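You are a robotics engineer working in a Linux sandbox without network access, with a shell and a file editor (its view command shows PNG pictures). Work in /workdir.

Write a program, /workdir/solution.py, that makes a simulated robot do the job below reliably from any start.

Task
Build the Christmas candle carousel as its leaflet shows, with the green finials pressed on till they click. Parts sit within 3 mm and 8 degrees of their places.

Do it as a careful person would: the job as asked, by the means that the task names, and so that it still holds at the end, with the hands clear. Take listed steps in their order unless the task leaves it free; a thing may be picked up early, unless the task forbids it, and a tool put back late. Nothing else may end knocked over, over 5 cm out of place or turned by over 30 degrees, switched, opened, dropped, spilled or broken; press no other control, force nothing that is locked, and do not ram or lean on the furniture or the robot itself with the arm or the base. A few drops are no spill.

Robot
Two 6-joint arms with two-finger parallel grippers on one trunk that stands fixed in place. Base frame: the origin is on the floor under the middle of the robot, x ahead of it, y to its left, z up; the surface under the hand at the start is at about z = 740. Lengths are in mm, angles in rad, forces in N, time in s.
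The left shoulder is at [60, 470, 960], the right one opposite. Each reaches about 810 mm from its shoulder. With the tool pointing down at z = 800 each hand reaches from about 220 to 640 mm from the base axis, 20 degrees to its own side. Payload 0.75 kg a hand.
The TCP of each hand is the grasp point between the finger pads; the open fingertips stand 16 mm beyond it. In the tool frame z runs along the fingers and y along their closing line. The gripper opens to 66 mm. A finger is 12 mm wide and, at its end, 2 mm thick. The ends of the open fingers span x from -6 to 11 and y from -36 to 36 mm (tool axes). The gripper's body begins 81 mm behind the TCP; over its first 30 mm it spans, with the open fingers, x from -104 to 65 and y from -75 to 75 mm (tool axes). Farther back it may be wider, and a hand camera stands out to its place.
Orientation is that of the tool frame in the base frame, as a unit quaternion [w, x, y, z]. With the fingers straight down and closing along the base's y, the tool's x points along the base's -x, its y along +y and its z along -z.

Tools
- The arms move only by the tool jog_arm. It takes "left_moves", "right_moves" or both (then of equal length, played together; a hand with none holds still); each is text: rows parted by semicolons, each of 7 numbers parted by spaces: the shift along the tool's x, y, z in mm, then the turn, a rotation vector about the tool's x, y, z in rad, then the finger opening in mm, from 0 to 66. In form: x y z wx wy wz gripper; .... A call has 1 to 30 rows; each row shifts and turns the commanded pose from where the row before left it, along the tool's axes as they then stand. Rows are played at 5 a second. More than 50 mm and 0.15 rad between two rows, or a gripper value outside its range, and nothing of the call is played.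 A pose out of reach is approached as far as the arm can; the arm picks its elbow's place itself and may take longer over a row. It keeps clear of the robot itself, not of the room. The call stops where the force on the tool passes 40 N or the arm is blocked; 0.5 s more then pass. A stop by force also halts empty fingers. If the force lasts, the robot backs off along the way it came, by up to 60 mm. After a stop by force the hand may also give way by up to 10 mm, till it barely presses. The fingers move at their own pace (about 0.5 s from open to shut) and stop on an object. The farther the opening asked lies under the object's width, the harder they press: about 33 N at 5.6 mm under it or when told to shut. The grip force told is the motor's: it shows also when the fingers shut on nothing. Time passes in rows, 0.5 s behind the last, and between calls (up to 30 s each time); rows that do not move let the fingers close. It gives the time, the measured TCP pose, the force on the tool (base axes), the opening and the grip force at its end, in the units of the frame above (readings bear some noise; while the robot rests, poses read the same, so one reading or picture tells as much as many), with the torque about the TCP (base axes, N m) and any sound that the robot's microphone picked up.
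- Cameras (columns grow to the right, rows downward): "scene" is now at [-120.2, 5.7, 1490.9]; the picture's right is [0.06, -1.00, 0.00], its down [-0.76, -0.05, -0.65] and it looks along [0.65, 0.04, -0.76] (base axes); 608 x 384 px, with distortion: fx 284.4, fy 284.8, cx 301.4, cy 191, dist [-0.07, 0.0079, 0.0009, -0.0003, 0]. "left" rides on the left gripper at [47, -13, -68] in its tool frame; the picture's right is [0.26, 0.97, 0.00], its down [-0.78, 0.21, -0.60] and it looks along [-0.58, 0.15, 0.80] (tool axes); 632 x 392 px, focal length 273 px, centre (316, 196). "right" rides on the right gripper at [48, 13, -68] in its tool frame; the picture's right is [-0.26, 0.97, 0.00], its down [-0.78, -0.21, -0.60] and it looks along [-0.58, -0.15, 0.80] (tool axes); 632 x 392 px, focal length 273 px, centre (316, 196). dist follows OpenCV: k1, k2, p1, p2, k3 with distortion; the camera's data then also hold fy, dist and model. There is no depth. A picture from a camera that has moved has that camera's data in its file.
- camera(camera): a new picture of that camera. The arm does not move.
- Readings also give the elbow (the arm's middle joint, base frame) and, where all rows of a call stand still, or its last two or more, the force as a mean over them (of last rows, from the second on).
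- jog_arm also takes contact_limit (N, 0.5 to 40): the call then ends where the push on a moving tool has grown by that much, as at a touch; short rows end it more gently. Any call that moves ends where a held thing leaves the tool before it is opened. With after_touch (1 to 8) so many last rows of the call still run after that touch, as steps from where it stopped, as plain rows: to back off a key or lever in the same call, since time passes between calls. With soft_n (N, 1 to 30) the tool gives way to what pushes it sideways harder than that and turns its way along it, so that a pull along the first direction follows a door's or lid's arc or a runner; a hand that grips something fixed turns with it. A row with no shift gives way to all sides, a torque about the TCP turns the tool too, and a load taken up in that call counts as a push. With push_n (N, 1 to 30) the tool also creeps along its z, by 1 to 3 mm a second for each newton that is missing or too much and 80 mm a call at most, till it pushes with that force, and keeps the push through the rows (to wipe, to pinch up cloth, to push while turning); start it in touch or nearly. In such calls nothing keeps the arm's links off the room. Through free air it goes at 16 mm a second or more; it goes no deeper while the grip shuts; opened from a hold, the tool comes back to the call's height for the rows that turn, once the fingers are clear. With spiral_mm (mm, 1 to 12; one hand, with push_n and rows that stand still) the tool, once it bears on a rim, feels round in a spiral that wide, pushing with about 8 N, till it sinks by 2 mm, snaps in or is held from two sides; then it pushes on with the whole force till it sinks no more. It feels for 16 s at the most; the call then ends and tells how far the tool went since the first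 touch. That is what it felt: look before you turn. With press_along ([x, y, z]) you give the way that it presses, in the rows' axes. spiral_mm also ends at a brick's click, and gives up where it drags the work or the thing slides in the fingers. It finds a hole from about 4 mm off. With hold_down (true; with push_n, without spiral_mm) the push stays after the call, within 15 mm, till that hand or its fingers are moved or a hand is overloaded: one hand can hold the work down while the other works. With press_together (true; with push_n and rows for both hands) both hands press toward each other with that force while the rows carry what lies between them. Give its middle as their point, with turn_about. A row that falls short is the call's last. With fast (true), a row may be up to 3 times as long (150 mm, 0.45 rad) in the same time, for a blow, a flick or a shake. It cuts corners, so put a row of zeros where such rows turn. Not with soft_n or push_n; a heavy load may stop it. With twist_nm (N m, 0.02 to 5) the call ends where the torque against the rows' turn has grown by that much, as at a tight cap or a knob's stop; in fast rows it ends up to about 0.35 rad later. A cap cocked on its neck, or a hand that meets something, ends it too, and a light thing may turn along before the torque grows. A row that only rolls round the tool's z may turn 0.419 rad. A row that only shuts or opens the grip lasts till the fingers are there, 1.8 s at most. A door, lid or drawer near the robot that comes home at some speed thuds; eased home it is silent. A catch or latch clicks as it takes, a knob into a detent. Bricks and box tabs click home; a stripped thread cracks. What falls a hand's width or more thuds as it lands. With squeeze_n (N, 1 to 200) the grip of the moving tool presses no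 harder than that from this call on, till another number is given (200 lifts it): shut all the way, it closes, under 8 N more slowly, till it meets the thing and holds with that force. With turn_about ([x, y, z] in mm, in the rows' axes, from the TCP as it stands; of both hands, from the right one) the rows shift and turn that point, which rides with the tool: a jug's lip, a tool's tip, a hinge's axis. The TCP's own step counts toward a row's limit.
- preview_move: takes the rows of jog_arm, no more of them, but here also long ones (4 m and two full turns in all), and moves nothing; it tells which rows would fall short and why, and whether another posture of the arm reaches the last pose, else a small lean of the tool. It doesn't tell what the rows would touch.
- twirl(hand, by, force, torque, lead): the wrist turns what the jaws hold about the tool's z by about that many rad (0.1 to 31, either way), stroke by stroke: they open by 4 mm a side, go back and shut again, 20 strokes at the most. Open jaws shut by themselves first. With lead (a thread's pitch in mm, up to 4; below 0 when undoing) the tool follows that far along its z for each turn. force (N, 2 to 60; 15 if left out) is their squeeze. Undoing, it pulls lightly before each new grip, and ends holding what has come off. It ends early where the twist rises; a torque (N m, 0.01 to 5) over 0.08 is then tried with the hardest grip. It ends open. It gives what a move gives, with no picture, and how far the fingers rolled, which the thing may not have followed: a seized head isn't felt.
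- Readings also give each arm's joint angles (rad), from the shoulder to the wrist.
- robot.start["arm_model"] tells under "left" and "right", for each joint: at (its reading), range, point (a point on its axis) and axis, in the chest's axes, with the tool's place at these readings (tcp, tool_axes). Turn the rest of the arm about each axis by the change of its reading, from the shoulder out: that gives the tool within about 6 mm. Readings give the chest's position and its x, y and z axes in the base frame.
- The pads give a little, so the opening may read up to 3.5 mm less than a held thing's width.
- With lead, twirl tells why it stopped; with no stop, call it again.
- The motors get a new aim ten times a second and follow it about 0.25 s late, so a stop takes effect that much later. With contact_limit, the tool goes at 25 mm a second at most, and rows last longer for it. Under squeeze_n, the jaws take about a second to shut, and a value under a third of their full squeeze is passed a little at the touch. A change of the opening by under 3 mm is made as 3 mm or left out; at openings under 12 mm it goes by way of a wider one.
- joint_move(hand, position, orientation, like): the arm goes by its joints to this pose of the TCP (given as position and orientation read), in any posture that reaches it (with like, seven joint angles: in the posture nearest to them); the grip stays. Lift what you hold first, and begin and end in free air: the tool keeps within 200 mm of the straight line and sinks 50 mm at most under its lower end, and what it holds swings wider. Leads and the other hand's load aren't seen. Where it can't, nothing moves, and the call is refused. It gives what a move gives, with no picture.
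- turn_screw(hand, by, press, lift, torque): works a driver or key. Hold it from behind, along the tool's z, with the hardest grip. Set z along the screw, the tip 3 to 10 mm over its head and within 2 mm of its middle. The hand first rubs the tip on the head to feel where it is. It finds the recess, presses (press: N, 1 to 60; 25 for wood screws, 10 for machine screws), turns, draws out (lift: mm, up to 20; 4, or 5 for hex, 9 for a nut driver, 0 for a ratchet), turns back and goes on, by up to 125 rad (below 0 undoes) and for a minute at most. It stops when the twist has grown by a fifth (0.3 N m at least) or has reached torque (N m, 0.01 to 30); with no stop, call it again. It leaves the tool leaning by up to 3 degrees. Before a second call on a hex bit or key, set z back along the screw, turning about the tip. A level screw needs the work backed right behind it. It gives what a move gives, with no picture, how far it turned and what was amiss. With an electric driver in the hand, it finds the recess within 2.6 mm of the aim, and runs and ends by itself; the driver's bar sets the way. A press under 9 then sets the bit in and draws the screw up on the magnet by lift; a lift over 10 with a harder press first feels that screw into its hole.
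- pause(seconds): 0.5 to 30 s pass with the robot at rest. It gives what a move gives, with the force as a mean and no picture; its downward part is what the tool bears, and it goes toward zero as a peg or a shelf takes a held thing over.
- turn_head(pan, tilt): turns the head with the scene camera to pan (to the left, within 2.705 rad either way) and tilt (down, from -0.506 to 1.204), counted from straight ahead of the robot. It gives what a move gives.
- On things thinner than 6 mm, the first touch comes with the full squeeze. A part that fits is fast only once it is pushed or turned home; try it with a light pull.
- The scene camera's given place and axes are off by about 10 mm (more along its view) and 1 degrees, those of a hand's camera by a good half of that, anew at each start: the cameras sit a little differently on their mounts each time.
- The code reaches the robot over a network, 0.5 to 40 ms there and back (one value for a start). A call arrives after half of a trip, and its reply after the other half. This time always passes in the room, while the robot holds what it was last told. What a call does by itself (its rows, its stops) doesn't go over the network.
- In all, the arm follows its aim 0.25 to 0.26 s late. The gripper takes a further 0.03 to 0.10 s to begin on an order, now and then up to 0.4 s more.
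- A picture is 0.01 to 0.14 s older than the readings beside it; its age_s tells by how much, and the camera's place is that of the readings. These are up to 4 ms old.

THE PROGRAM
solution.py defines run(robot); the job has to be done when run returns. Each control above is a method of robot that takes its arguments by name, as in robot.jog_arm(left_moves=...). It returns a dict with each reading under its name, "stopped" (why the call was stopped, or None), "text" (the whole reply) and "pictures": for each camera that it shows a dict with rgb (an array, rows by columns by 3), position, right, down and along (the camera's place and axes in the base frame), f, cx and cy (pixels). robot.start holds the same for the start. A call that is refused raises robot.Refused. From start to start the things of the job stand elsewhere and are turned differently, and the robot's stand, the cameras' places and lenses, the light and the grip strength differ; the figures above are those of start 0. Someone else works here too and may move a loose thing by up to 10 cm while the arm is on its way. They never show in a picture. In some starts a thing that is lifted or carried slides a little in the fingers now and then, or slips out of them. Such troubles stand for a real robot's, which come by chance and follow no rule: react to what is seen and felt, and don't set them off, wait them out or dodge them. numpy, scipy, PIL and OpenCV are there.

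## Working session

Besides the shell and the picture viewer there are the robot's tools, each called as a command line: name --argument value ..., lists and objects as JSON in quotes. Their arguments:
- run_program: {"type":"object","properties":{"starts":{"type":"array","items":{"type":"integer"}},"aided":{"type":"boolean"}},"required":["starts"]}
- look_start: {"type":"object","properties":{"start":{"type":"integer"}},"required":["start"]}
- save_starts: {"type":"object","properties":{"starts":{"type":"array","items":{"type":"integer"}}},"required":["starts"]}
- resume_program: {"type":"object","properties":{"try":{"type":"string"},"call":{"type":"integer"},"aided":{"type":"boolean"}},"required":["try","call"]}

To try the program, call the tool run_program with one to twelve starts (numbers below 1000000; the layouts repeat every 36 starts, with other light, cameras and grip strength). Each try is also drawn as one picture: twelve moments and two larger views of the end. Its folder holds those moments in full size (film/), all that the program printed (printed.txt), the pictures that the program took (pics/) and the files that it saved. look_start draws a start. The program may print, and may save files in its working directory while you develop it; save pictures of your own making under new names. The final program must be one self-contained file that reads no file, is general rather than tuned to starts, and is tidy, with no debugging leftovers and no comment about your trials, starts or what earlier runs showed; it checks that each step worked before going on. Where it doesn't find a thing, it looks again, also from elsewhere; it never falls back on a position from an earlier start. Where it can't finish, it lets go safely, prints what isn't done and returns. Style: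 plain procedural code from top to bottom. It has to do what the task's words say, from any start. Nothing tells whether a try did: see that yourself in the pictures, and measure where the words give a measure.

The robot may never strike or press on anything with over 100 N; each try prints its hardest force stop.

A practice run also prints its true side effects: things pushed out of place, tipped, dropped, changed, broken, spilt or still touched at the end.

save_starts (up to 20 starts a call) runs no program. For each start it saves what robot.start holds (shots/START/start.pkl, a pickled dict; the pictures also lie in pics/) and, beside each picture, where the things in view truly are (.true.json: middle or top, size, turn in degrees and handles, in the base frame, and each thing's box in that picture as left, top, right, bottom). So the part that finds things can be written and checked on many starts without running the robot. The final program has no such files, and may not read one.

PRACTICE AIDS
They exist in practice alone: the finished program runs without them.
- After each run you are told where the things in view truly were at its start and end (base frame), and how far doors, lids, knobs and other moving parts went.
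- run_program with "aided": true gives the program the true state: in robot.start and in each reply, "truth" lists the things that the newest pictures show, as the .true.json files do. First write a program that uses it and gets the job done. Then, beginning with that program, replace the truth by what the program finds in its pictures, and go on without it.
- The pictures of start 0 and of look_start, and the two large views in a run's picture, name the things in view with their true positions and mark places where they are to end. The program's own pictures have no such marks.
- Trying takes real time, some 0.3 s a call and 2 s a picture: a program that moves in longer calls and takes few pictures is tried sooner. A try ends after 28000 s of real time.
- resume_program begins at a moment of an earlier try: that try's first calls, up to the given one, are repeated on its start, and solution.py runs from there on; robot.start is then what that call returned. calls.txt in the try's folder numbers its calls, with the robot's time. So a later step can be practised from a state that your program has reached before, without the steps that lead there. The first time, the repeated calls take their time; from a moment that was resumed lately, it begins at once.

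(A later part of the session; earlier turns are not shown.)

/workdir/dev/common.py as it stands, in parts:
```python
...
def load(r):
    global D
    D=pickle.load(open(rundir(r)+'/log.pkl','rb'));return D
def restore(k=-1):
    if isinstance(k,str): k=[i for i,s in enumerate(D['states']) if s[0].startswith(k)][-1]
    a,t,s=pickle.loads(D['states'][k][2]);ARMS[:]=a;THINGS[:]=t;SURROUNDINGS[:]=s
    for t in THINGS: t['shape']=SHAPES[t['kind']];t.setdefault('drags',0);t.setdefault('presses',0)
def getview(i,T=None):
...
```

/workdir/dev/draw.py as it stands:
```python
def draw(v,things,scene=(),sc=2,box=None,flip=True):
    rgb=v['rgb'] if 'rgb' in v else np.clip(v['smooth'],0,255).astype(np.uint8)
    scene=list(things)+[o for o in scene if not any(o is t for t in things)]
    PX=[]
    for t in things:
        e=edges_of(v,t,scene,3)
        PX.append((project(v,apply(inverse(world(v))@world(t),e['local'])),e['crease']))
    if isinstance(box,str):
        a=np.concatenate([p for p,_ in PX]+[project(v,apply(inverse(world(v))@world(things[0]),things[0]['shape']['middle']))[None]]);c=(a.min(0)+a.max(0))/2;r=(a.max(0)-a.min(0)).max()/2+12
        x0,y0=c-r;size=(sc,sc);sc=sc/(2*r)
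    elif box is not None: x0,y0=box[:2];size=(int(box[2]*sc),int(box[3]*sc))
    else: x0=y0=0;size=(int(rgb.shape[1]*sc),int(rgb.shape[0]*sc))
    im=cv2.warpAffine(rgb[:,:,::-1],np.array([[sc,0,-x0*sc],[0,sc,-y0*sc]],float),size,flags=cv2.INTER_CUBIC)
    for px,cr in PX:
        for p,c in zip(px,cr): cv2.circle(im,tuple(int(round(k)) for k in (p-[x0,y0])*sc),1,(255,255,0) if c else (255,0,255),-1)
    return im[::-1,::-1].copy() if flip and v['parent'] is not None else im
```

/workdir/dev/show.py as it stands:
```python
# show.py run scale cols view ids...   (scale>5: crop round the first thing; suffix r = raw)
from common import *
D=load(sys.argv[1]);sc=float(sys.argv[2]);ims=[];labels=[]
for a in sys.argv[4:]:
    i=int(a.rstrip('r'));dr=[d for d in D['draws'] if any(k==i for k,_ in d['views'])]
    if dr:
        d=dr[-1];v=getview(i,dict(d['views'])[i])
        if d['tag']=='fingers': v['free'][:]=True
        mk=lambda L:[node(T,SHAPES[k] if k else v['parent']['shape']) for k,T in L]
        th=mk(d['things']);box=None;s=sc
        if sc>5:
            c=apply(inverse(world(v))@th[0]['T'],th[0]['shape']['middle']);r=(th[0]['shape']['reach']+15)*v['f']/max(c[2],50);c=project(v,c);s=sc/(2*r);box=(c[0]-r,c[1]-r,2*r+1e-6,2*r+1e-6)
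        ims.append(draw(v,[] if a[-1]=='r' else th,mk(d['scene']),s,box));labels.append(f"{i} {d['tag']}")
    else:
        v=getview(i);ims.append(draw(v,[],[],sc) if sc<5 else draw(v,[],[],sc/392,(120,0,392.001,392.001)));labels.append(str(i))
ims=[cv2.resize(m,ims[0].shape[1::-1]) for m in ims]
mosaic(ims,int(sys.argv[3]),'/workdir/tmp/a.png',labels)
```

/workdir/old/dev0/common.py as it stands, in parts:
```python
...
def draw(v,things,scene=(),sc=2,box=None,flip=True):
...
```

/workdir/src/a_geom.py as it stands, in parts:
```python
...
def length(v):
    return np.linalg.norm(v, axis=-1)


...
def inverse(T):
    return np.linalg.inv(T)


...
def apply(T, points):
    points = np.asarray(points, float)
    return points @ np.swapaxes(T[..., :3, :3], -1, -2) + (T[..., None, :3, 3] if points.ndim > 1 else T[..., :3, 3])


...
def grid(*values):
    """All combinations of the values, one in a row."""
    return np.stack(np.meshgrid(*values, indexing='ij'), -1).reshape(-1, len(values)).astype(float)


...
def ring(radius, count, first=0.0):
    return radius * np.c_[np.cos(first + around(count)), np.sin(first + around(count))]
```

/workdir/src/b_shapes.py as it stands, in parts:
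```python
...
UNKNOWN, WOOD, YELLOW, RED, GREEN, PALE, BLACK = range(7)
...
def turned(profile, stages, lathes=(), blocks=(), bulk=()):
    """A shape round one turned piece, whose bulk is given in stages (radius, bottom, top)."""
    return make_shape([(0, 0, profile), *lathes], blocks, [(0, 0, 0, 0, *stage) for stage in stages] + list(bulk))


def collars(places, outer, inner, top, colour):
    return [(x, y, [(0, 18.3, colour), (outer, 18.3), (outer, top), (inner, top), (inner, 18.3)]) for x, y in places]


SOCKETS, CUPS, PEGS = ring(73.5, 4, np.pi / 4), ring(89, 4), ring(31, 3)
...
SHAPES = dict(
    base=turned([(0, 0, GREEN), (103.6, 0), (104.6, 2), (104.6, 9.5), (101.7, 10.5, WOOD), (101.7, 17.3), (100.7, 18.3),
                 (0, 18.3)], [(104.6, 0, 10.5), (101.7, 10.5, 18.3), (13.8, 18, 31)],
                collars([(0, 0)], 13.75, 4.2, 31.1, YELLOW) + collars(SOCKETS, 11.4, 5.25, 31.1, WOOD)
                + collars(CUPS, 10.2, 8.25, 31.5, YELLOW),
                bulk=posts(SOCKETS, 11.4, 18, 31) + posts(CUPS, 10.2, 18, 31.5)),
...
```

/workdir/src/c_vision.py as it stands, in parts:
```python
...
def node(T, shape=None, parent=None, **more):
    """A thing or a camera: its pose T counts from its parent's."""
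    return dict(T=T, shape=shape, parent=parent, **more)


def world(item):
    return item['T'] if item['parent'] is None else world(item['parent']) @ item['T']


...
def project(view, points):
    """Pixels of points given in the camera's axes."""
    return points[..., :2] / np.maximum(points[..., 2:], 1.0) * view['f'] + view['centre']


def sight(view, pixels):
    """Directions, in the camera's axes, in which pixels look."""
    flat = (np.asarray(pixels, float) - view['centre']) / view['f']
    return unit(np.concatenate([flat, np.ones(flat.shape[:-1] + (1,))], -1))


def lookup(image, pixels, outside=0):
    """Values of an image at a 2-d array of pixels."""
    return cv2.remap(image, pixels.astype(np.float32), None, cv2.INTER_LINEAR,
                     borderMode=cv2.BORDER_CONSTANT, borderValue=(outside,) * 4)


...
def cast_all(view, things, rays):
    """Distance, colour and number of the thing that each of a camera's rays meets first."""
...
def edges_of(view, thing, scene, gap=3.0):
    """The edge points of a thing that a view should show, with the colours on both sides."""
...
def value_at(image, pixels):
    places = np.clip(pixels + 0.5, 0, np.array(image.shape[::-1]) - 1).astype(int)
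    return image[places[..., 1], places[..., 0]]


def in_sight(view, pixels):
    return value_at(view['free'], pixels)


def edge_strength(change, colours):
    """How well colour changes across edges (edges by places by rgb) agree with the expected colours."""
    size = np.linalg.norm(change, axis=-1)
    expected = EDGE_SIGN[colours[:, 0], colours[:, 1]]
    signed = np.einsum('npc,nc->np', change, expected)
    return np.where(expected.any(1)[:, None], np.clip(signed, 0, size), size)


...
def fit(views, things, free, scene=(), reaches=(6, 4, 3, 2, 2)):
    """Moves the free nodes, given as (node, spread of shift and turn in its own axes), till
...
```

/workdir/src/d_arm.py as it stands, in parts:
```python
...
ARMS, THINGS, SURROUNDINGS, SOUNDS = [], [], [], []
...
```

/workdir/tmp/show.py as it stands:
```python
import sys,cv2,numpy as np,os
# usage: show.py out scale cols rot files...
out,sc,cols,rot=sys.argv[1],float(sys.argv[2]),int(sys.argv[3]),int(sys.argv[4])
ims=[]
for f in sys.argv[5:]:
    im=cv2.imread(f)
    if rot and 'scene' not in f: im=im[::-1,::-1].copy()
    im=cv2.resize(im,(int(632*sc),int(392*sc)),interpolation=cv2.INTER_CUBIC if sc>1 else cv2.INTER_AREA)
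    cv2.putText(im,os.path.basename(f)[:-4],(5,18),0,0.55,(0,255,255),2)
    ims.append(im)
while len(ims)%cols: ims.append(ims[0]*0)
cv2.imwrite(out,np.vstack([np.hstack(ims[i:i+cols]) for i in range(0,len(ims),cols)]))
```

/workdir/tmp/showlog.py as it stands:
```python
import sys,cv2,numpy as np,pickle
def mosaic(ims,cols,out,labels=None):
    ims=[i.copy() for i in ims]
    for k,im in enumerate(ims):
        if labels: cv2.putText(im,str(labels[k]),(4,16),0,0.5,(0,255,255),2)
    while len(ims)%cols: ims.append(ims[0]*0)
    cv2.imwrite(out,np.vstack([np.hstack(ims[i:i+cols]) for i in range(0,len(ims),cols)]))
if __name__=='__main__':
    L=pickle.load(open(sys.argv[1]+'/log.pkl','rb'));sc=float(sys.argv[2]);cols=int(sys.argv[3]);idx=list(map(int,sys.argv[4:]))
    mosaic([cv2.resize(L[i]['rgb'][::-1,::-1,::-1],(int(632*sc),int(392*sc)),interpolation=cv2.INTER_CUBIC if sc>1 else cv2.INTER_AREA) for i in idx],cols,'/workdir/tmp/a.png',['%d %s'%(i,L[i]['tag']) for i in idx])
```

```bash
cd /workdir; W=200 ./lg 25_101 "SAVE s14" | grep -v "inspect\|^.*hold" | sed -n 1,75p | cut -c1-175
```

```text
[c752 v212] SAVE s14
[c752 v212] plan candle total [0.34 inf inf inf] direct [0.34 inf inf inf] pick [0.09 0.09 0.1 0.1] seat [inf 0.21]
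[c759 v213] approach candle 0.70 [0.37 -0.61 -0.24 -0. -0. 0.]
[c763 v214] approach candle 0.75 [0.62 -0.4 -0.25 -0. -0. 0.]
[c766 v214] gripped 12.80 14 [23.4 0.32 58.26]
[c774 v216] measure candle 0 0.85 base 0.88 shift [-0.02 0.18 -0.3 -0. 0.02 0.] off [-1.16 1.31 27.04 0. 0.02 0.] F [-22.8 -15. 0.2]
[c777 v218] measure candle 0 0.82 base 0.88 shift [-0.03 -0.06 0.12 -0. -0. 0.] off [-0.62 -1.13 18.03 -0. 0. -0.] F [26.8 18.1 -1.5]
[c780 v220] measure candle 0 0.86 base 0.87 shift [-0.09 -0.08 0.27 -0. -0. 0.] off [-0.9 0.21 2.58 -0. -0. 0.] F [9.2 6.1 4.5]
[c781 v220] down [0.15 0.17 -0.04] [8.5 3.5 5.5]
[c785 v222] measure candle 0 0.84 base 0.87 shift [0.22 -0.37 0.13 -0. 0. 0.] off [0.22 -0.37 0.13 -0. 0. -0.] F [23.3 16.3 -2.9]
[c785 v222] RESULT candle True 0.77 [0.22 -0.37 0.13 -0. 0. -0.]
[c785 v222] SAVE s15
[c785 v222] plan candle total [2.17 2.19 2.15] direct [2.17 2.19 2.15] pick [0.09 0.1 0.1] seat [1.45 inf]
[c790 v223] approach candle 0.76 [-0.01 1. -0.19 -0. -0. -0.]
[c794 v224] approach candle 0.77 [0.09 1.05 -0.39 -0. -0. 0.]
[c796 v224] gripped 12.30 14 [47.84 0.42 35.11]
[c799 v224] REFUSED left it found no way there; nothing moved [-0.46 0.9 0.9 -1.11 1.01 1.65]
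[c800 v224] REFUSED left it found no way there; nothing moved [-0.37 0.59 1.57 -0.49 0.23 0.79]
[c808 v226] measure candle 1 0.73 base 0.85 shift [-3.78 0.62 2.47 0. -0. 0.] off [-3.55 -0.79 30.78 -0.01 0. -0.] F [-23.4 11.2 3.3]
[c811 v228] measure candle 0 0.78 base 0.84 shift [0.01 0.17 -0.05 0. -0.01 0.] off [-1.43 -0.05 14.78 -0. -0. -0.] F [-21.5 11.9 5.8]
[c814 v230] measure candle 0 0.73 base 0.84 shift [0.17 -0.05 0.24 0. 0.01 -0.] off [0.22 0.22 5.27 0.01 0.01 -0.] F [7. -2.5 3.4]
[c815 v230] down [-0.24 -0.13 -0.2] [3.5 -1.8 4.9]
[c819 v232] measure candle 0 0.82 base 0.86 shift [0.4 0.09 0.25 -0. -0.01 0.] off [0.4 0.09 0.25 -0. -0.01 0.] F [22.3 -11. -7.6]
[c819 v232] RESULT candle True 0.76 [0.4 0.09 0.25 -0. -0.01 0.]
[c819 v232] SAVE s16
[c819 v232] plan candle total [0.46 0.48] direct [0.46 0.48] pick [0.09 0.1] seat [0.23 0.09]
[c826 v233] approach candle 0.47 [-0.23 0.03 -0.11 -0.01 -0. 0.]
[c831 v234] approach candle 0.32 [-0.26 0.02 -0.32 -0.01 0. 0.]
[c835 v234] gripped 12.50 14 [24.22 -0.25 60.06]
[c843 v236] measure candle 1 0.83 base 0.89 shift [0.5 0.35 -2.48 0.01 0.01 -0.] off [0.18 0.87 22.41 0.01 0.01 -0.] F [-14.5 26.5 -1.2]
[c846 v238] measure candle 0 0.81 base 0.89 shift [-0.34 0.05 0.54 0. 0.01 -0.] off [0.47 0.01 18.33 0. 0.01 0.] F [16.2 -30.1 -2.5]
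[c849 v240] measure candle 0 0.83 base 0.90 shift [-0.42 0.26 0.71 0.01 0.01 -0.] off [-0.3 -0.32 9.38 0. 0. 0.] F [3.3 -9.6 12.7]
[c853 v242] measure candle 1 0.82 base 0.88 shift [0.55 -0. -1.28 -0. -0.01 0.] off [0.2 -0.31 18.5 -0.01 -0.01 0.] F [11.8 -22.1 -4.1]
[c856 v244] measure candle 0 0.85 base 0.89 shift [0.03 0.14 -0.13 0. -0. 0.] off [1.45 -0.56 9.08 -0. -0.01 -0.] F [4. -9. 9.6]
[c860 v246] measure candle 0 0.82 base 0.88 shift [-0.92 -0.01 -0.16 0. 0.02 -0.] off [0.61 0.98 18.18 0.01 0.02 0.] F [6.5 -12.3 -5.3]
[c863 v248] measure candle 0 0.82 base 0.90 shift [-0.25 0.48 -0.7 0.01 0. -0.] off [0.49 -0.42 9.5 0. -0. -0.] F [-0.7 0.4 8.8]
[c867 v250] measure candle 0 0.83 base 0.89 shift [0.21 -0.24 -0.56 -0. -0.01 0.] off [0.97 -1.81 19.3 -0.01 -0.01 0.] F [14.6 -29. -2.7]
[c870 v252] measure candle 0 0.85 base 0.89 shift [0.16 0.18 -0.42 0. -0. 0.] off [2.88 1.15 10. 0. -0.01 0.] F [-13.5 21.7 7.5]
[c874 v254] measure candle 0 0.83 base 0.88 shift [-0.32 -0. 0.33 -0. 0.01 -0.] off [0.37 -1.15 20.14 -0. 0.01 0.] F [8.1 -14.4 -3.8]
[c877 v256] measure candle 0 0.85 base 0.88 shift [0.39 -0.54 -0.41 -0.01 -0.01 0.] off [-0.02 0.47 2.91 -0.01 -0.01 -0.] F [-11.5 19.9 2.8]
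[c878 v256] down [0.24 -1.03 -2.97] [-14.8 25.9 1.4]
[c882 v258] measure candle 0 0.86 base 0.88 shift [0.28 -0.43 -0.31 0. -0. -0.] off [0.28 -0.43 -0.31 0. -0. -0.] F [14. -25.2 -3.2]
[c882 v258] RESULT candle True 0.79 [0.28 -0.43 -0.31 0. -0. -0.]
[c882 v258] SAVE s17
[c882 v258] plan candle total [0.19] direct [0.19] pick [0.1] seat [0.08 3.19]
[c889 v259] approach candle 0.73 [-0.2 0.29 0.06 -0.01 -0. -0.]
[c894 v260] approach candle 0.48 [-0.21 0.27 -0.14 -0. 0. -0.]
[c897 v260] gripped 12.50 14 [23.27 -1.71 59.43]
[c903 v262] measure candle 1 0.80 base 0.90 shift [-0.35 2.32 -0.34 0.03 0.04 -0.] off [-2.25 2.06 25.3 0.03 0.04 0.] F [-12.1 11.8 0.7]
[c906 v264] measure candle 0 0.80 base 0.89 shift [-0.06 0.01 0.04 -0. -0. -0.] off [0.94 0.45 18.39 0. -0. -0.] F [13.5 -13.7 -3.9]
[c909 v266] measure candle 1 0.81 base 0.88 shift [-1. 1.03 0.12 0.02 0.02 0.] off [-0.16 0.28 10.96 0.01 0.01 -0.] F [1.5 -1.7 10.7]
[c913 v268] measure candle 0 0.82 base 0.89 shift [-0.24 0.15 -0.15 0.01 0.01 0.] off [1.5 -0.97 21.16 0.01 0.01 -0.] F [13.2 -12.8 -5.]
[c916 v270] measure candle 1 0.81 base 0.87 shift [-1.56 1.52 0.33 0.02 0.02 0.] off [-0.45 -1.33 12.02 0.02 0.01 0.] F [0. -0.8 10.7]
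[c920 v272] measure candle 0 0.79 base 0.89 shift [-0.12 0.11 -0.11 0. 0.01 0.] off [1.12 -1.16 18.51 0.01 0. 0.] F [12.1 -13.2 -4.8]
[c923 v274] measure candle 1 0.80 base 0.89 shift [-1.76 1.55 0.31 0.02 0.03 0.] off [0.47 -1.14 12.32 0.01 0.02 0.] F [0.7 -1.1 11.]
[c926 v276] measure candle 1 0.77 base 0.87 shift [-1.4 1.27 -0.18 0.03 0.03 0.] off [0.89 -1.12 12.07 0.02 0.02 -0.] F [0.7 -1.4 11.6]
[c930 v278] measure candle 0 0.78 base 0.88 shift [0.04 -0.02 0. -0. 0. 0.] off [1.07 0.29 20.58 0. 0. 0.] F [13.2 -10.8 -4.9]
[c933 v280] measure candle 1 0.77 base 0.87 shift [-0.97 1. 0.27 0.02 0.01 0.] off [1.27 -0.91 12.26 0.01 0. -0.] F [0.7 -0.4 11.7]
[c937 v282] measure candle 0 0.78 base 0.88 shift [0.07 0. -0.26 -0. -0. -0.] off [0.25 -0.56 19.71 0. 0. 0.] F [12. -12. -4.7]
[c940 v284] measure candle 1 0.77 base 0.89 shift [-1.03 1.31 -0.78 0.02 0.02 0.] off [0.8 0.56 10.72 0.02 0.01 -0.] F [-3.8 3.2 11.2]
[c944 v286] measure candle 0 0.78 base 0.87 shift [-0.07 0.08 -0. 0. 0. 0.] off [1.71 0.28 20.26 0.01 0. 0.] F [11.8 -12.4 -4.8]
[c947 v288] measure candle 0 0.77 base 0.88 shift [-0.02 0.1 0. 0. -0. 0.] off [3.72 -1.07 11.29 -0.01 -0.01 0.] F [-0.7 1.1 10.7]
[c951 v290] measure candle 0 0.75 base 0.86 shift [-0.13 0.17 0.04 0. 0. 0.] off [1.29 0.85 18.29 0.01 0. 0.] F [7.9 -7. -7.4]
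[c954 v292] measure candle 0 0.74 base 0.87 shift [0.06 -0.01 -0.03 -0. -0. 0.] off [3.71 -2.1 11.31 -0. -0.01 0.] F [0.5 -0.8 10.7]
[c958 v294] measure candle 0 0.75 base 0.86 shift [-0.08 0.08 0.12 -0. -0. -0.] off [0.31 1.4 17.69 0.01 0. -0.] F [4.4 -2.8 -8.8]
[c961 v296] measure candle 1 0.75 base 0.87 shift [-2.36 2.3 0.38 0.04 0.05 0.] off [0.19 -0.02 11.29 0.04 0.04 0.] F [-3. 3.5 12.3]
[c963 v296] TROUBLE the candle does not go in
[c963 v296] SAVE s18
[c972 v298] measure candle 1 0.71 base 0.83 shift [1.74 -0.79 -1.62 -0.02 -0.03 -0.] off [-1.79 -2.04 24.22 -0.03 -0.03 -0.] F [-13.8 7.3 3.3]
[c975 v300] measure candle 0 0.71 base 0.83 shift [-0.21 0.16 0.11 0. 0. 0.] off [-1.77 0.14 15.39 0. 0. -0.] F [-14.7 9.4 1.4]
[c978 v302] measure candle 1 0.81 base 0.82 shift [0.19 -0.09 2.89 0. -0. 0.] off [-0.43 0.31 6.98 0. -0. -0.] F [2.3 -0.7 4.5]
[c979 v302] down [0.65 -0.35 0.33] [2.2 0.2 5.2]
[c983 v304] measure candle 0 0.80 base 0.84 shift [0.58 0.03 -0.08 -0. 0. -0.] off [0.58 0.03 -0.08 -0. 0. 0.] F [15.6 -9.8 -5.2]
[c983 v304] RESULT candle True 0.63 [0.58 0.03 -0.08 -0. 0. 0.]
[c995 v306] track base [(0.82), (0.82)] [495.46 5.49 757.02] by [-0.24 -0.38 0.04]
```

```bash
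cd /workdir/dev; python3 show.py 25_101 420 3 261 262 262r 265 266 266r 215r 216r 226r
```

```text
(no output)
```

View /workdir/tmp/a.png

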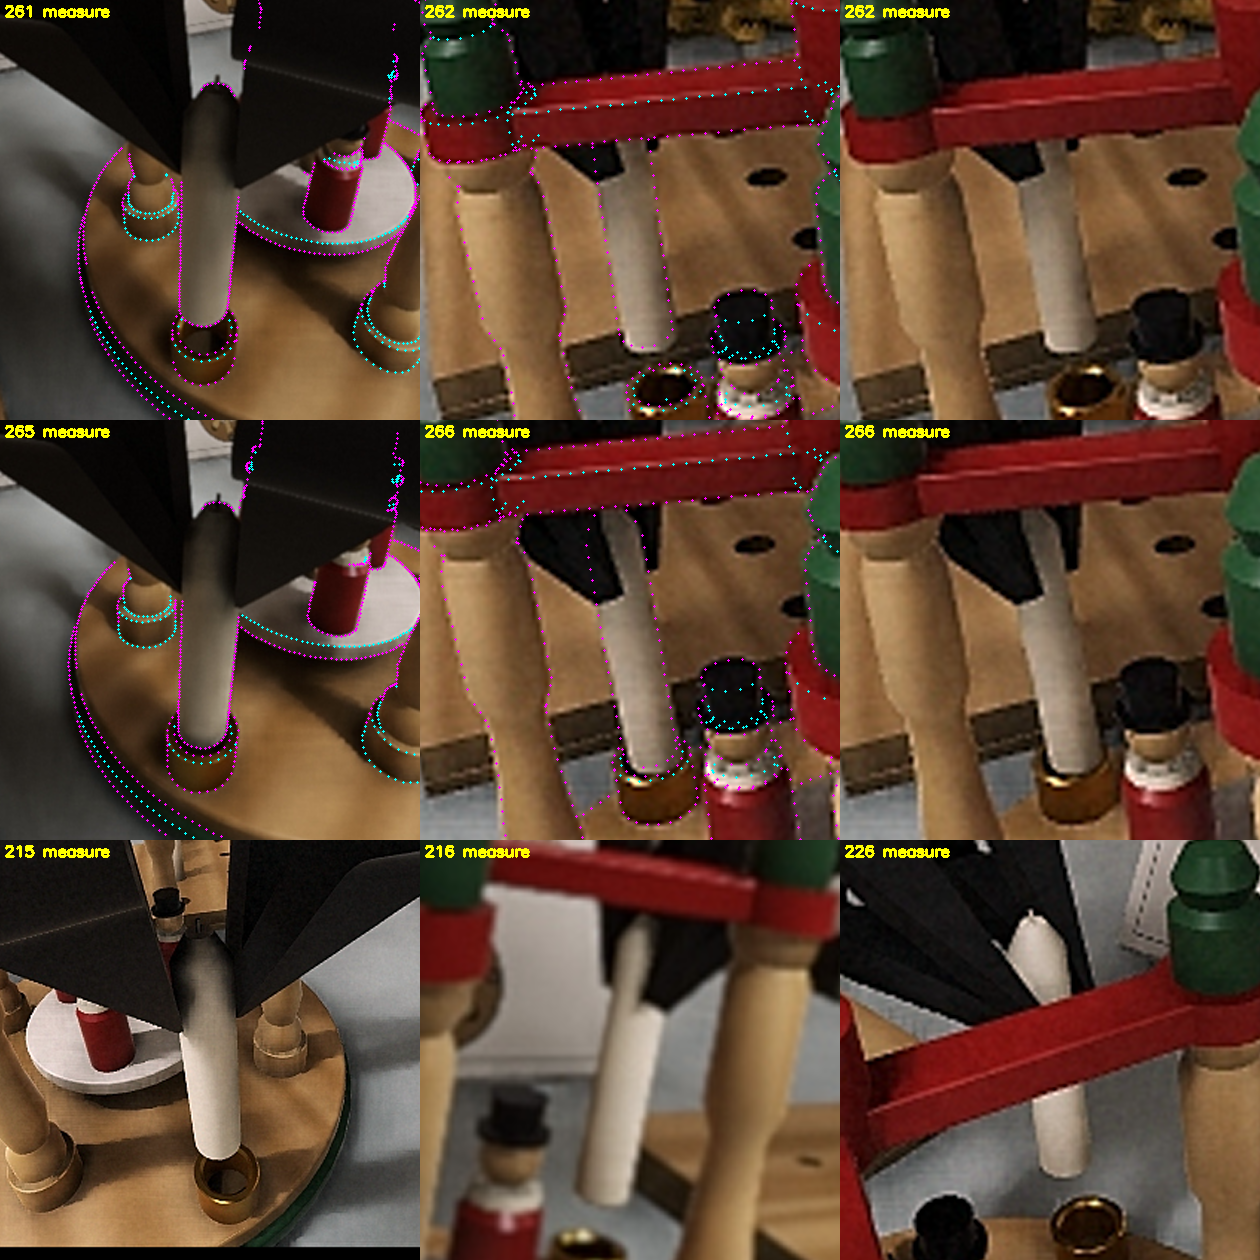

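```bash
cd /workdir/dev; export OMP_NUM_THREADS=1; cat > g_candle.py <<'EOF'
from common import *
import common
# residuals of candle and cups, as parameter corrections with poses marginalised
def cshape(p):
    R,ch,sh,rt,top=p[:5]
    return turned([(0,0,PALE),(R-ch,0),(R,ch),(R,sh),(rt,top-.05),(0,top)],[(7,0,66)])
def bshape(p):
    o,i,t,rr=p[5:9]
    return turned([(0, 0, GREEN), (103.6, 0), (104.6, 2), (104.6, 9.5), (101.7, 10.5, WOOD), (101.7, 17.3), (100.7, 18.3),(0, 18.3)], [(104.6, 0, 10.5)],
                collars([(0, 0)], 13.75, 4.2, 31.1, YELLOW) + collars(SOCKETS, 11.4, 5.25, 31.1, WOOD)+ collars(ring(rr,4), o, i, t, YELLOW))
cases=[]
for s in (100,101,102,104,106,109):
    D=load('25_%d'%s);n=0
    for d in D['draws']:
        if d['tag']=='measure' and d['things'][0][0]=='candle' and len(d['views'])==2:
            base=[T for k,T in d['things'] if k=='base'][0]
            if d['things'][0][1][2,3]-base[2,3]>44:
                cases.append(([getview(i,T) for i,T in d['views']],d))
print(len(cases))
def score(p):
    cs,bs=cshape(p),bshape(p);tot=[]
    for views,d in cases:
        th=[node(T,dict(candle=cs,base=bs).get(k,SHAPES[k]),kind=k) for k,T in d['things']]
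        sc=th+[views[0]['parent']]+[node(T,dict(candle=cs).get(k,SHAPES[k])) for k,T in d['scene']]
        fit(views,th[:1],[(th[0],[2,2,2,.03,.03,.01])],sc,(3,2))
        row=[]
        for t in (th[0],[t for t in th if t['kind']=='base'][0]):
            S=[]
            for v in views:
                e=edges_of(v,t,sc,1.5);px=project(v,apply(inverse(world(v))@t['T'],e['local']));L=e['local']
                if not len(L): continue
                nn=e['normals'][:,None];ch=(lookup(v['smooth'],px[:,None]+.6*nn)-lookup(v['smooth'],px[:,None]-.6*nn))/(lookup(v['smooth'],px[:,None]).mean(-1,keepdims=True)+25)
                st=np.sqrt(edge_strength(ch,e['colours'])[:,0])
                if t is th[0]: g=np.where(L[:,2]<p[1]+.01,0,np.where(L[:,2]>p[2]-.01,2,1))
                else:
                    r=length(L[:,None,:2]-ring(p[8],4)).min(1);g=np.where(r>12,9,np.where(r<p[6]+.05,3,np.where(L[:,2]>p[7]-.1,4,5)))
                S.append(np.c_[g,st])
            row+=S
        tot+=row
    tot=np.concatenate(tot);return np.array([tot[tot[:,0]==g,1].mean() for g in range(6)])
p=np.array(eval(sys.argv[1]),float);np.set_printoptions(precision=3)
print('bottom side top | inner outer-top outer',score(p))
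for j,ds in eval(sys.argv[2]).items():
    for dlt in ds:
        q=p.copy();q[j]+=dlt;print(j,round(q[j],2),score(q))
EOF
time python3 g_candle.py "[7,1,63,3.1,70.2,10.2,8.25,31.5,89]" "{0:[-.2,.2],1:[-.9,-.5,.5],2:[-2,-1,1,2],3:[-.7,.7],4:[-2,-1,1,2],5:[-.3,.3],6:[-1.2,-.8,-.4,.4],7:[-.6,.6],8:[-.4,.4]}"
```

```text
32
bottom side top | inner outer-top outer [0.369 0.404 0.579 0.61  0.563 0.62 ]
0 6.8 [0.38  0.375 0.578 0.612 0.563 0.62 ]
0 7.2 [0.366 0.403 0.574 0.605 0.564 0.62 ]
1 0.1 [0.4   0.408 0.582 0.61  0.564 0.62 ]
1 0.5 [0.386 0.406 0.58  0.61  0.564 0.62 ]
1 1.5 [0.345 0.404 0.577 0.61  0.563 0.62 ]
2 61.0 [0.37  0.401 0.56  0.61  0.563 0.62 ]
2 62.0 [0.369 0.403 0.578 0.61  0.564 0.62 ]
2 64.0 [0.372 0.406 0.557 0.61  0.564 0.62 ]
2 65.0 [0.385 0.408 0.556 0.61  0.564 0.62 ]
3 2.4 [0.363 0.403 0.532 0.61  0.563 0.62 ]
3 3.8 [0.389 0.406 0.481 0.61  0.564 0.62 ]
4 68.2 [0.381 0.406 0.403 0.61  0.563 0.62 ]
4 69.2 [0.362 0.403 0.514 0.61  0.563 0.62 ]
4 71.2 [0.403 0.406 0.579 0.61  0.564 0.62 ]
4 72.2 [0.405 0.407 0.468 0.61  0.564 0.62 ]
5 9.9 [0.365 0.404 0.579 0.611 0.588 0.617]
5 10.5 [0.372 0.404 0.579 0.609 0.535 0.579]
6 7.05 [0.369 0.404 0.579 0.596 0.564 0.62 ]
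6 7.45 [0.369 0.404 0.579 0.592 0.564 0.62 ]
6 7.85 [0.369 0.404 0.579 0.584 0.564 0.62 ]
6 8.65 [0.369 0.404 0.579 0.59  0.563 0.62 ]
7 30.9 [0.364 0.404 0.579 0.533 0.591 0.619]
7 32.1 [0.372 0.404 0.579 0.618 0.559 0.621]
8 88.6 [0.371 0.404 0.579 0.595 0.574 0.602]
8 89.4 [0.366 0.404 0.579 0.601 0.547 0.598]
real	0m30.397s
user	0m29.693s
sys	0m0.688s
```

```bash
cd /workdir/dev; export OMP_NUM_THREADS=1; python3 g_candle.py "[7,.1,63.3,3.1,71,10,8.25,31.2,89]" "{0:[.15],1:[.3],2:[-1,1],3:[-.3,.3],4:[-.5,.5,1],5:[-.2,.2],6:[-1.2,-.8,-.4,.4],7:[-.4,.4]}"; python3 - <<'EOF'
from common import *
ims=[]
for s,ids in ((101,(215,261,226)),(100,()),(109,()),(106,())):
    D=load('25_%d'%s)
    for d in D['draws']:
        if d['tag']=='approach' and d['things'][0][0]=='base' and len(ims)<8:
            i,T=d['views'][0];v=getview(i,T);b=d['things'][0][1]
            P=apply(inverse(world(v))@b,np.c_[CUPS,[28]*4]);k=length(P).argmin();c=project(v,P[k]);r=16*v['f']/P[k,2]
            ims.append(draw(v,[],[],300/(2*r),(c[0]-r,c[1]-r,2*r+1e-6,2*r+1e-6)))
mosaic(ims,4,'/workdir/tmp/a.png',['']*len(ims))
EOF
```

```text
32
bottom side top | inner outer-top outer [0.426 0.407 0.586 0.574 0.57  0.622]
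0 7.15 [0.431 0.41  0.591 0.571 0.57  0.622]
1 0.4 [0.415 0.407 0.586 0.574 0.57  0.622]
2 62.3 [0.424 0.406 0.574 0.574 0.57  0.622]
2 64.3 [0.43  0.409 0.581 0.574 0.57  0.622]
3 2.8 [0.418 0.408 0.578 0.574 0.57  0.622]
3 3.4 [0.433 0.407 0.554 0.574 0.57  0.622]
4 70.5 [0.409 0.408 0.584 0.574 0.57  0.622]
4 71.5 [0.439 0.407 0.557 0.574 0.57  0.622]
4 72.0 [0.439 0.407 0.481 0.574 0.57  0.622]
5 9.8 [0.424 0.407 0.587 0.574 0.566 0.607]
5 10.2 [0.43  0.407 0.586 0.573 0.572 0.619]
6 7.05 [0.426 0.407 0.586 0.638 0.571 0.623]
6 7.45 [0.426 0.407 0.586 0.623 0.571 0.622]
6 7.85 [0.426 0.407 0.586 0.575 0.57  0.622]
6 8.65 [0.426 0.407 0.586 0.552 0.569 0.622]
7 30.8 [0.424 0.407 0.587 0.526 0.579 0.622]
7 31.6 [0.43  0.407 0.586 0.619 0.589 0.623]
```

View /workdir/tmp/a.png

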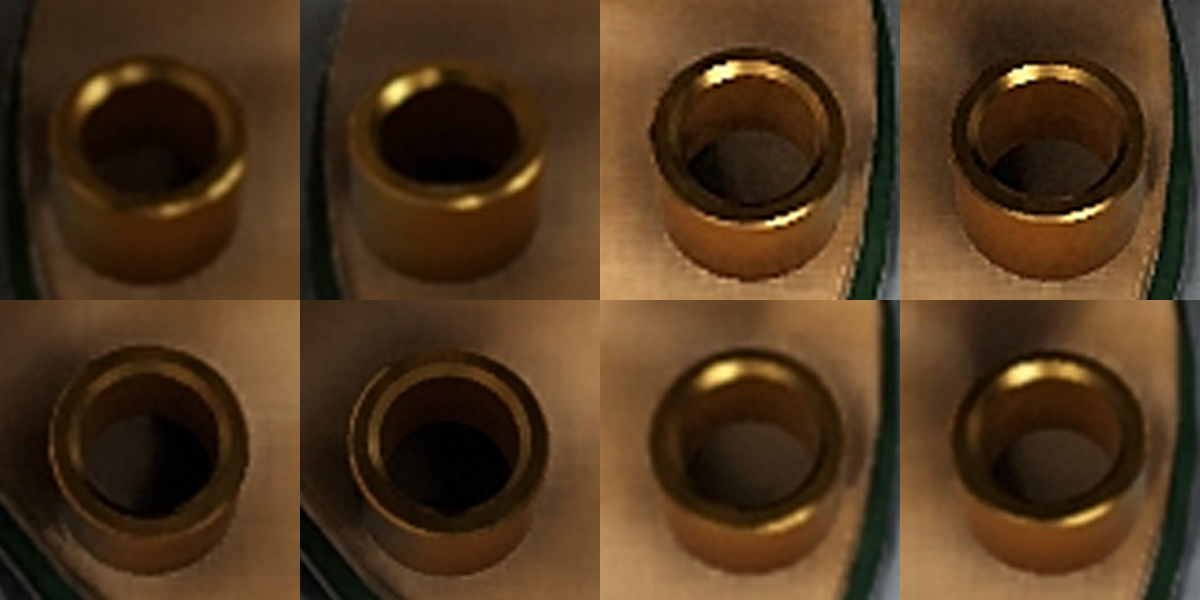

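```bash
cd /workdir; cat > dev/t_stat.py <<'EOF'
# t_stat.py RUN : measures per setting, by kind
import sys,glob,re,collections
S=collections.defaultdict(list)
for f in sorted(glob.glob('/workdir/runs/%03d_*/log.txt'%int(sys.argv[1]))):
    n=0
    for l in open(f):
        w=l.split()
        if len(w)<4: continue
        if w[2]=='gripped': n=0
        if w[2]=='measure': n+=1;k=w[3]
        if w[2]=='RESULT' or 'not go in' in l: S[k].append(n-(w[2]=='RESULT'));n=0
for k,v in S.items(): print(k,sorted(collections.Counter(v).items()))
EOF
python3 dev/t_stat.py 25; X="settle\|REFUSED\|inspect\|press" ./lg 25_102 "c8[5-9][0-9] .*SAVE" | grep -v "measure" | head -42 | cut -c1-150
```

```text
platform [(3, 10), (4, 1), (5, 1)]
singer [(2, 4), (3, 33), (4, 1), (5, 2)]
pillar [(3, 31), (4, 2), (5, 11), (6, 2), (7, 1), (9, 1), (10, 1), (14, 2), (17, 1)]
cross [(5, 12)]
finial [(1, 1), (2, 7), (3, 39), (6, 1), (18, 1)]
candle [(3, 13), (4, 1), (5, 2), (6, 1), (7, 3), (11, 3), (12, 1), (13, 1), (14, 1), (15, 2), (18, 6)]
rotor [(3, 3)]
[c853 v253] SAVE s16
[c853 v253] plan candle total [0.26 inf inf inf] direct [0.26 inf inf inf] pick [0.1 0.11 0.1 0.1] seat [inf 0.15]
[c853 v253] hold candle right at [363. -70. 762.] lean 0 grasp 11 alpha 23 bent 1 open 30.00 cost 0.10
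[c853 v253] hold candle right at [479. -120. 761.] lean 0 grasp 11 alpha 22 bent 1 open 30.00 cost 0.15
[c860 v254] approach candle 0.77 [-0.27 -0.56 -0.03 -0. -0. 0.]
[c864 v255] approach candle 0.74 [-0.47 -0.65 -0.09 -0. 0. -0.]
[c867 v255] gripped 12.60 14 [24.13 0.42 57.83]
[c882 v261] down [-0.68 -0.18 1.] [-13.8 -8.8 2.2]
[c886 v263] RESULT candle True 0.78 [-0.69 -0.04 0.24 -0. 0. -0.]
[c886 v263] SAVE s17
[c886 v263] plan candle total [1.79 1.92 1.93] direct [1.79 1.92 1.93] pick [0.11 0.1 0.1] seat [1.22 inf]
[c886 v263] hold candle left at [479. 181. 747.] lean 0 grasp 15 alpha 52 bent 1 open 30.00 cost 0.57
[c886 v263] hold candle left at [529. -4. 762.] lean 0 grasp 15 alpha 52 bent 1 open 30.00 cost 1.22
[c893 v264] approach candle 0.68 [-0.55 0.35 -0.3 0. -0. 0.]
[c897 v265] approach candle 0.69 [-0.45 0.41 -0.24 -0. 0. -0.]
[c899 v265] gripped 12.60 14 [47.24 0.3 41.99]
[c916 v271] down [1.13 0.29 0.26] [10.8 -5.4 5.4]
[c920 v273] RESULT candle True 0.72 [-0.05 0.48 0.09 0. 0. 0.]
[c920 v273] SAVE s18
[c920 v273] plan candle total [0.5 0.52] direct [0.5 0.52] pick [0.1 0.1] seat [0.24 0.11]
[c920 v273] hold candle left at [479. 235. 747.] lean 0 grasp 12 alpha 30 bent 1 open 30.00 cost 0.27
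[c920 v273] hold candle left at [364. -70. 762.] lean 0 grasp 12 alpha 30 bent 1 open 30.00 cost 0.24
[c926 v274] approach candle 0.30 [-0.15 -0.18 -0. -0.01 -0. -0.]
[c927 v274] TROUBLE the candle is not where it was
[c927 v274] SAVE s19
[c936 v276] track base [(0.89), (0.89)] [446.32 -37.78 756.91] by [-0.07 -0.23 -0.08]
[c943 v278] track candle [(0.38), (0.39)] [478.9 235.67 782.22] by [0. 0. 0.]
[c943 v278] examine candle [475.87 236.81 791.57] 2.27 0.32 moved [-3.03 1.14 9.35]
[c943 v278] spot candle [423. 102. 768.] 87.00 0.58
[c950 v280] track candle [(0.27), (0.21)] [423.05 102.39 767.77] by [0. 0. 0.]
[c950 v280] examine candle [446.9 94.22 752.44] 87.52 0.37 moved [23.85 -8.17 -15.33]
[c950 v280] spot candle [615. 73. 746.] 92.00 0.64
[c956 v282] track candle [(0.43), (0.36)] [614.54 72.55 745.75] by [0. 0. 0.]
[c956 v282] examine candle [623.69 66.53 752.07] 89.30 0.43 moved [9.15 -6.02 6.32]
[c956 v282] spot candle [579. 231. 746.] 94.00 0.45
[c956 v282] spot candle [565. -22. 746.] 89.00 0.44
[c956 v282] spot candle [565. -23. 746.] 89.00 0.44
[c956 v282] spot candle [554. 14. 745.] 93.00 0.41
[c956 v282] spot candle [675. 234. 747.] 90.00 0.40
[c956 v282] spot candle [564. -14. 745.] 94.00 0.38
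[c956 v282] spot candle [544. 34. 743.] 93.00 0.35
[c956 v282] spot candle [565. -14. 747.] 90.00 0.34
```

```bash
cd /workdir/dev; export OMP_NUM_THREADS=1; cat > t_col3.py <<'EOF'
from common import *
# colour statistics of the skins of things, by kind and colour, in approach/measure views
import collections
S=collections.defaultdict(list)
for s in range(100,112):
    D=load('25_%d'%s);restore('found')
    sets=[(i,T,d) for d in D['draws'] if d['tag'] in('approach','examine') for i,T in d['views']]
    for i,T,d in sets[::2]:
        v=getview(i,T);th=[node(T,SHAPES[k],kind=k) for k,T in d['things']+d['scene']];sc=th+[dict(SURROUNDINGS[0],kind='table')]
        px=grid(range(6,626,4),range(6,386,4));px=px[in_sight(v,px)]
        dep,col,own=cast_all(v,sc,sight(v,px));ok=dep<330
        for dd in ((3,0),(-3,0),(0,3),(0,-3)): ok&=cast_all(v,sc,sight(v,px+dd))[2]==own
        hsv=value_at(cv2.cvtColor(v['smooth']+2,cv2.COLOR_RGB2HSV)[...,0],px),value_at(cv2.cvtColor(v['smooth']+2,cv2.COLOR_RGB2HSV)[...,1],px),value_at(cv2.cvtColor(v['smooth']+2,cv2.COLOR_RGB2HSV)[...,2],px)
        hsv=np.array(hsv).T
        for n,t in enumerate(sc):
            m=ok&(own==n)
            if t['kind'] in('candle','table','rack','pillar') and m.sum()>10: S[t['kind'],s].append(hsv[m][::max(1,m.sum()//40)])
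for k in ('candle','table','rack','pillar'):
    for s in range(100,112,1 if k in('candle','table') else 3):
        a=np.concatenate(S[k,s]);print(k,s,len(a),'hue',np.percentile(a[:,0],[10,50,90]).round(),'sat',np.percentile(a[:,1],[5,20,50,80,95]),'val',np.percentile(a[:,2],[5,50,95]).round())
EOF
python3 t_col3.py;  python3 show.py 25_102 400 3 274 274r 278r
```

```text
candle 100 3503 hue [30. 31. 34.] sat [0.13 0.2  0.27 0.34 0.45] val [ 21. 123. 193.]
candle 101 2385 hue [31. 34. 36.] sat [0.15 0.22 0.28 0.35 0.43] val [ 12. 112. 191.]
candle 102 3215 hue [29. 32. 43.] sat [0.02 0.18 0.27 0.34 0.42] val [ 19. 112. 186.]
candle 103 2374 hue [29. 32. 34.] sat [0.1  0.18 0.25 0.31 0.37] val [ 16. 142. 219.]
candle 104 3196 hue [ 28.  32. 117.] sat [0.02 0.17 0.26 0.33 0.43] val [ 22. 112. 185.]
candle 105 2454 hue [30. 32. 35.] sat [0.12 0.2  0.27 0.34 0.45] val [ 21. 128. 205.]
candle 106 2905 hue [31. 33. 36.] sat [0.13 0.17 0.25 0.32 0.41] val [ 56. 135. 211.]
candle 107 2394 hue [29. 32. 34.] sat [0.13 0.19 0.24 0.31 0.43] val [ 88. 176. 256.]
candle 108 2206 hue [27. 31. 34.] sat [0.05 0.2  0.31 0.53 0.59] val [ 55. 120. 191.]
candle 109 2320 hue [27. 31. 34.] sat [0.13 0.19 0.27 0.36 0.5 ] val [ 17. 114. 183.]
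candle 110 2927 hue [30. 32. 34.] sat [0.12 0.21 0.27 0.34 0.43] val [ 25. 135. 208.]
candle 111 1975 hue [30. 32. 34.] sat [0.17 0.21 0.26 0.31 0.38] val [ 64. 132. 194.]
table 100 1517 hue [ 22.  91. 207.] sat [0.   0.01 0.02 0.08 0.24] val [ 20. 125. 165.]
table 101 1275 hue [ 30.  73. 180.] sat [0.01 0.01 0.03 0.12 0.33] val [ 26. 124. 185.]
table 102 1697 hue [ 20.  86. 200.] sat [0.   0.01 0.02 0.08 0.22] val [ 25. 125. 188.]
table 103 1191 hue [ 21. 135. 261.] sat [0.   0.01 0.02 0.09 0.24] val [ 17. 153. 211.]
table 104 1558 hue [ 21.  94. 265.] sat [0.   0.01 0.02 0.09 0.26] val [ 32. 129. 189.]
table 105 1189 hue [ 25.  76. 197.] sat [0.   0.01 0.02 0.1  0.35] val [ 30. 129. 179.]
table 106 1438 hue [ 28. 143. 196.] sat [0.   0.01 0.03 0.07 0.33] val [ 39. 138. 185.]
table 107 1066 hue [ 20. 142. 272.] sat [0.   0.01 0.02 0.09 0.38] val [ 40. 166. 223.]
table 108 1396 hue [ 23.  85. 266.] sat [0.   0.01 0.02 0.1  0.54] val [ 16. 134. 184.]
table 109 1477 hue [ 20.  70. 254.] sat [0.   0.01 0.02 0.1  0.31] val [ 36. 115. 169.]
table 110 1398 hue [ 22.  71. 195.] sat [0.   0.01 0.03 0.11 0.29] val [ 19. 117. 179.]
table 111 820 hue [ 21.  68. 263.] sat [0.   0.01 0.02 0.1  0.3 ] val [ 28. 131. 179.]
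rack 100 1234 hue [27. 30. 31.] sat [0.24 0.5  0.55 0.58 0.6 ] val [ 30. 125. 166.]
rack 103 987 hue [27. 30. 32.] sat [0.06 0.49 0.54 0.57 0.6 ] val [ 54. 132. 181.]
rack 106 1242 hue [29. 31. 34.] sat [0.15 0.48 0.52 0.57 0.59] val [ 39. 142. 184.]
rack 109 1165 hue [28. 30. 32.] sat [0.42 0.49 0.54 0.59 0.62] val [ 35. 127. 155.]
pillar 100 2120 hue [25. 29. 32.] sat [0.07 0.46 0.56 0.6  0.66] val [  8.  76. 145.]
pillar 103 2080 hue [19. 30. 34.] sat [0.03 0.2  0.54 0.58 0.62] val [ 16.  92. 161.]
pillar 106 2422 hue [28. 31. 35.] sat [0.06 0.42 0.54 0.58 0.61] val [ 15. 101. 171.]
pillar 109 1742 hue [21. 29. 35.] sat [0.   0.27 0.57 0.62 0.67] val [  3.  66. 139.]
```

View /workdir/tmp/a.png

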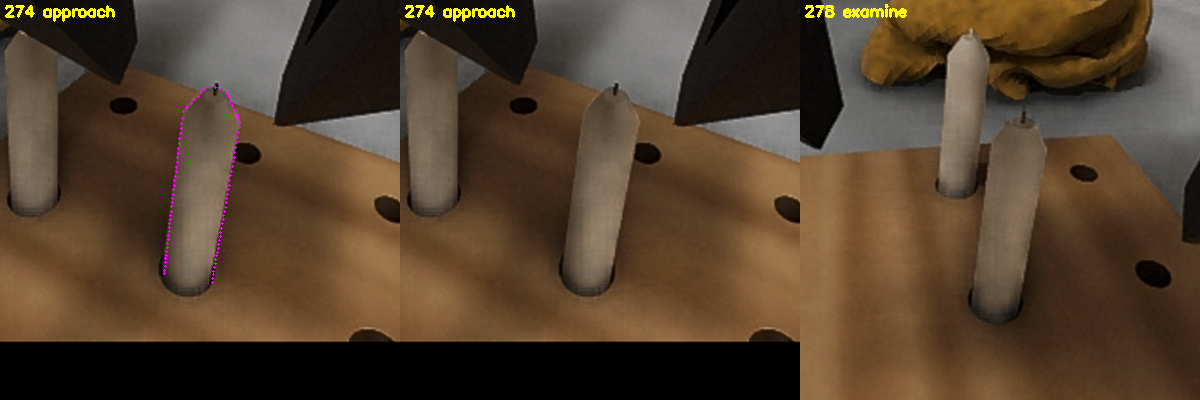

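```bash
cd /workdir; X="settle\|REFUSED\|inspect\|press\|measure\|spot" ./lg 25_100 "c5[3-6][0-9] .*SAVE" | head -14 | cut -c1-160; echo ...;  X="REFUSED\|inspect\|press\|spot" ./lg 25_100 "c6[4-6][0-9] .*SAVE" | head -22 | cut -c1-190; echo; X="REFUSED\|inspect\|press\|measure\|spot" ./lg 25_108 "c33[0-9] .*SAVE" | head -12 | cut -c1-160
```

```text
[c557 v168] SAVE s9
[c557 v168] plan finial total [inf 3.97 inf 2.59] direct [inf 3.97 inf 2.59] pick [2.3 1.28 2.21 0.93] seat [0.55 0.47]
[c557 v168] hold finial left at [413. 151. 767.] lean 97 grasp 1 alpha 52 bent 1 open 32.60 cost 1.04
[c557 v168] hold finial left at [469. -25. 880.] lean 0 grasp 1 alpha 53 bent 1 open 32.60 cost 1.55
[c564 v169] approach finial 0.43 [-0.19 -0.02 0.6 0. 0. 0.]
[c569 v170] approach finial 0.06 [-0.79 0.2 1.64 0.01 0.01 -0.]
[c570 v170] TROUBLE the finial is not where it was
[c570 v170] SAVE s10
[c570 v170] get clear left [56.64 50.5 53.41 76.23]
[c579 v172] track base [(0.89), (0.89)] [400.01 2.32 757.17] by [-0.44 0.41 0.19]
[c586 v174] track finial [(0.8), (0.8)] [403.37 149.73 765.41] by [1.87 -0.03 -0.82]
[c586 v174] examine finial [403.31 149.75 765.5] 96.22 0.81 moved [1.77 0.25 -0.54]
[c586 v174] plan finial total [inf 3.95 inf 2.74] direct [inf 3.95 inf 2.74] pick [2.3 1.28 2.21 0.94] seat [0.54 0.47]
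[c586 v174] hold finial left at [413. 150. 767.] lean 96 grasp 42 alpha 53 bent 1 open 32.60 cost 1.11
...

[c335 v98] SAVE s5
[c335 v98] plan pillar total [0.5 0.53 0.54 0.45] direct [0.5 0.53 0.54 0.45] pick [0.14 0.19 0.2 0.11] seat [0.33 0.31]
[c335 v98] hold pillar left at [546. 441. 745.] lean 0 grasp 10 alpha 15 bent 1 open 32.80 cost 0.11
[c335 v98] hold pillar left at [510. 79. 760.] lean 0 grasp 10 alpha 15 bent 1 open 32.80 cost 0.35
[c337 v98] route room left 0.83 [5.61 8.87]
[c342 v99] approach pillar 0.03 [-0.01 0.26 0.03 0.01 -0. -0.]
[c343 v99] TROUBLE the pillar is not where it was
[c343 v99] SAVE s6
[c350 v101] track base [(0.87), (0.87)] [442.13 108.44 757.26] by [0.13 0.59 0.23]
[c357 v103] track pillar [(0.31), (0.32)] [545.78 439.95 829.95] by [0. 0. 0.]
[c357 v103] examine pillar [563.81 441.13 755.36] 86.29 0.62 moved [18.03 1.17 -74.59]
[c357 v103] plan pillar total [0.5 0.55 0.45 inf] direct [0.5 0.55 0.45 inf] pick [0.14 0.19 0.1 1.86] seat [0.33 0.31]
```

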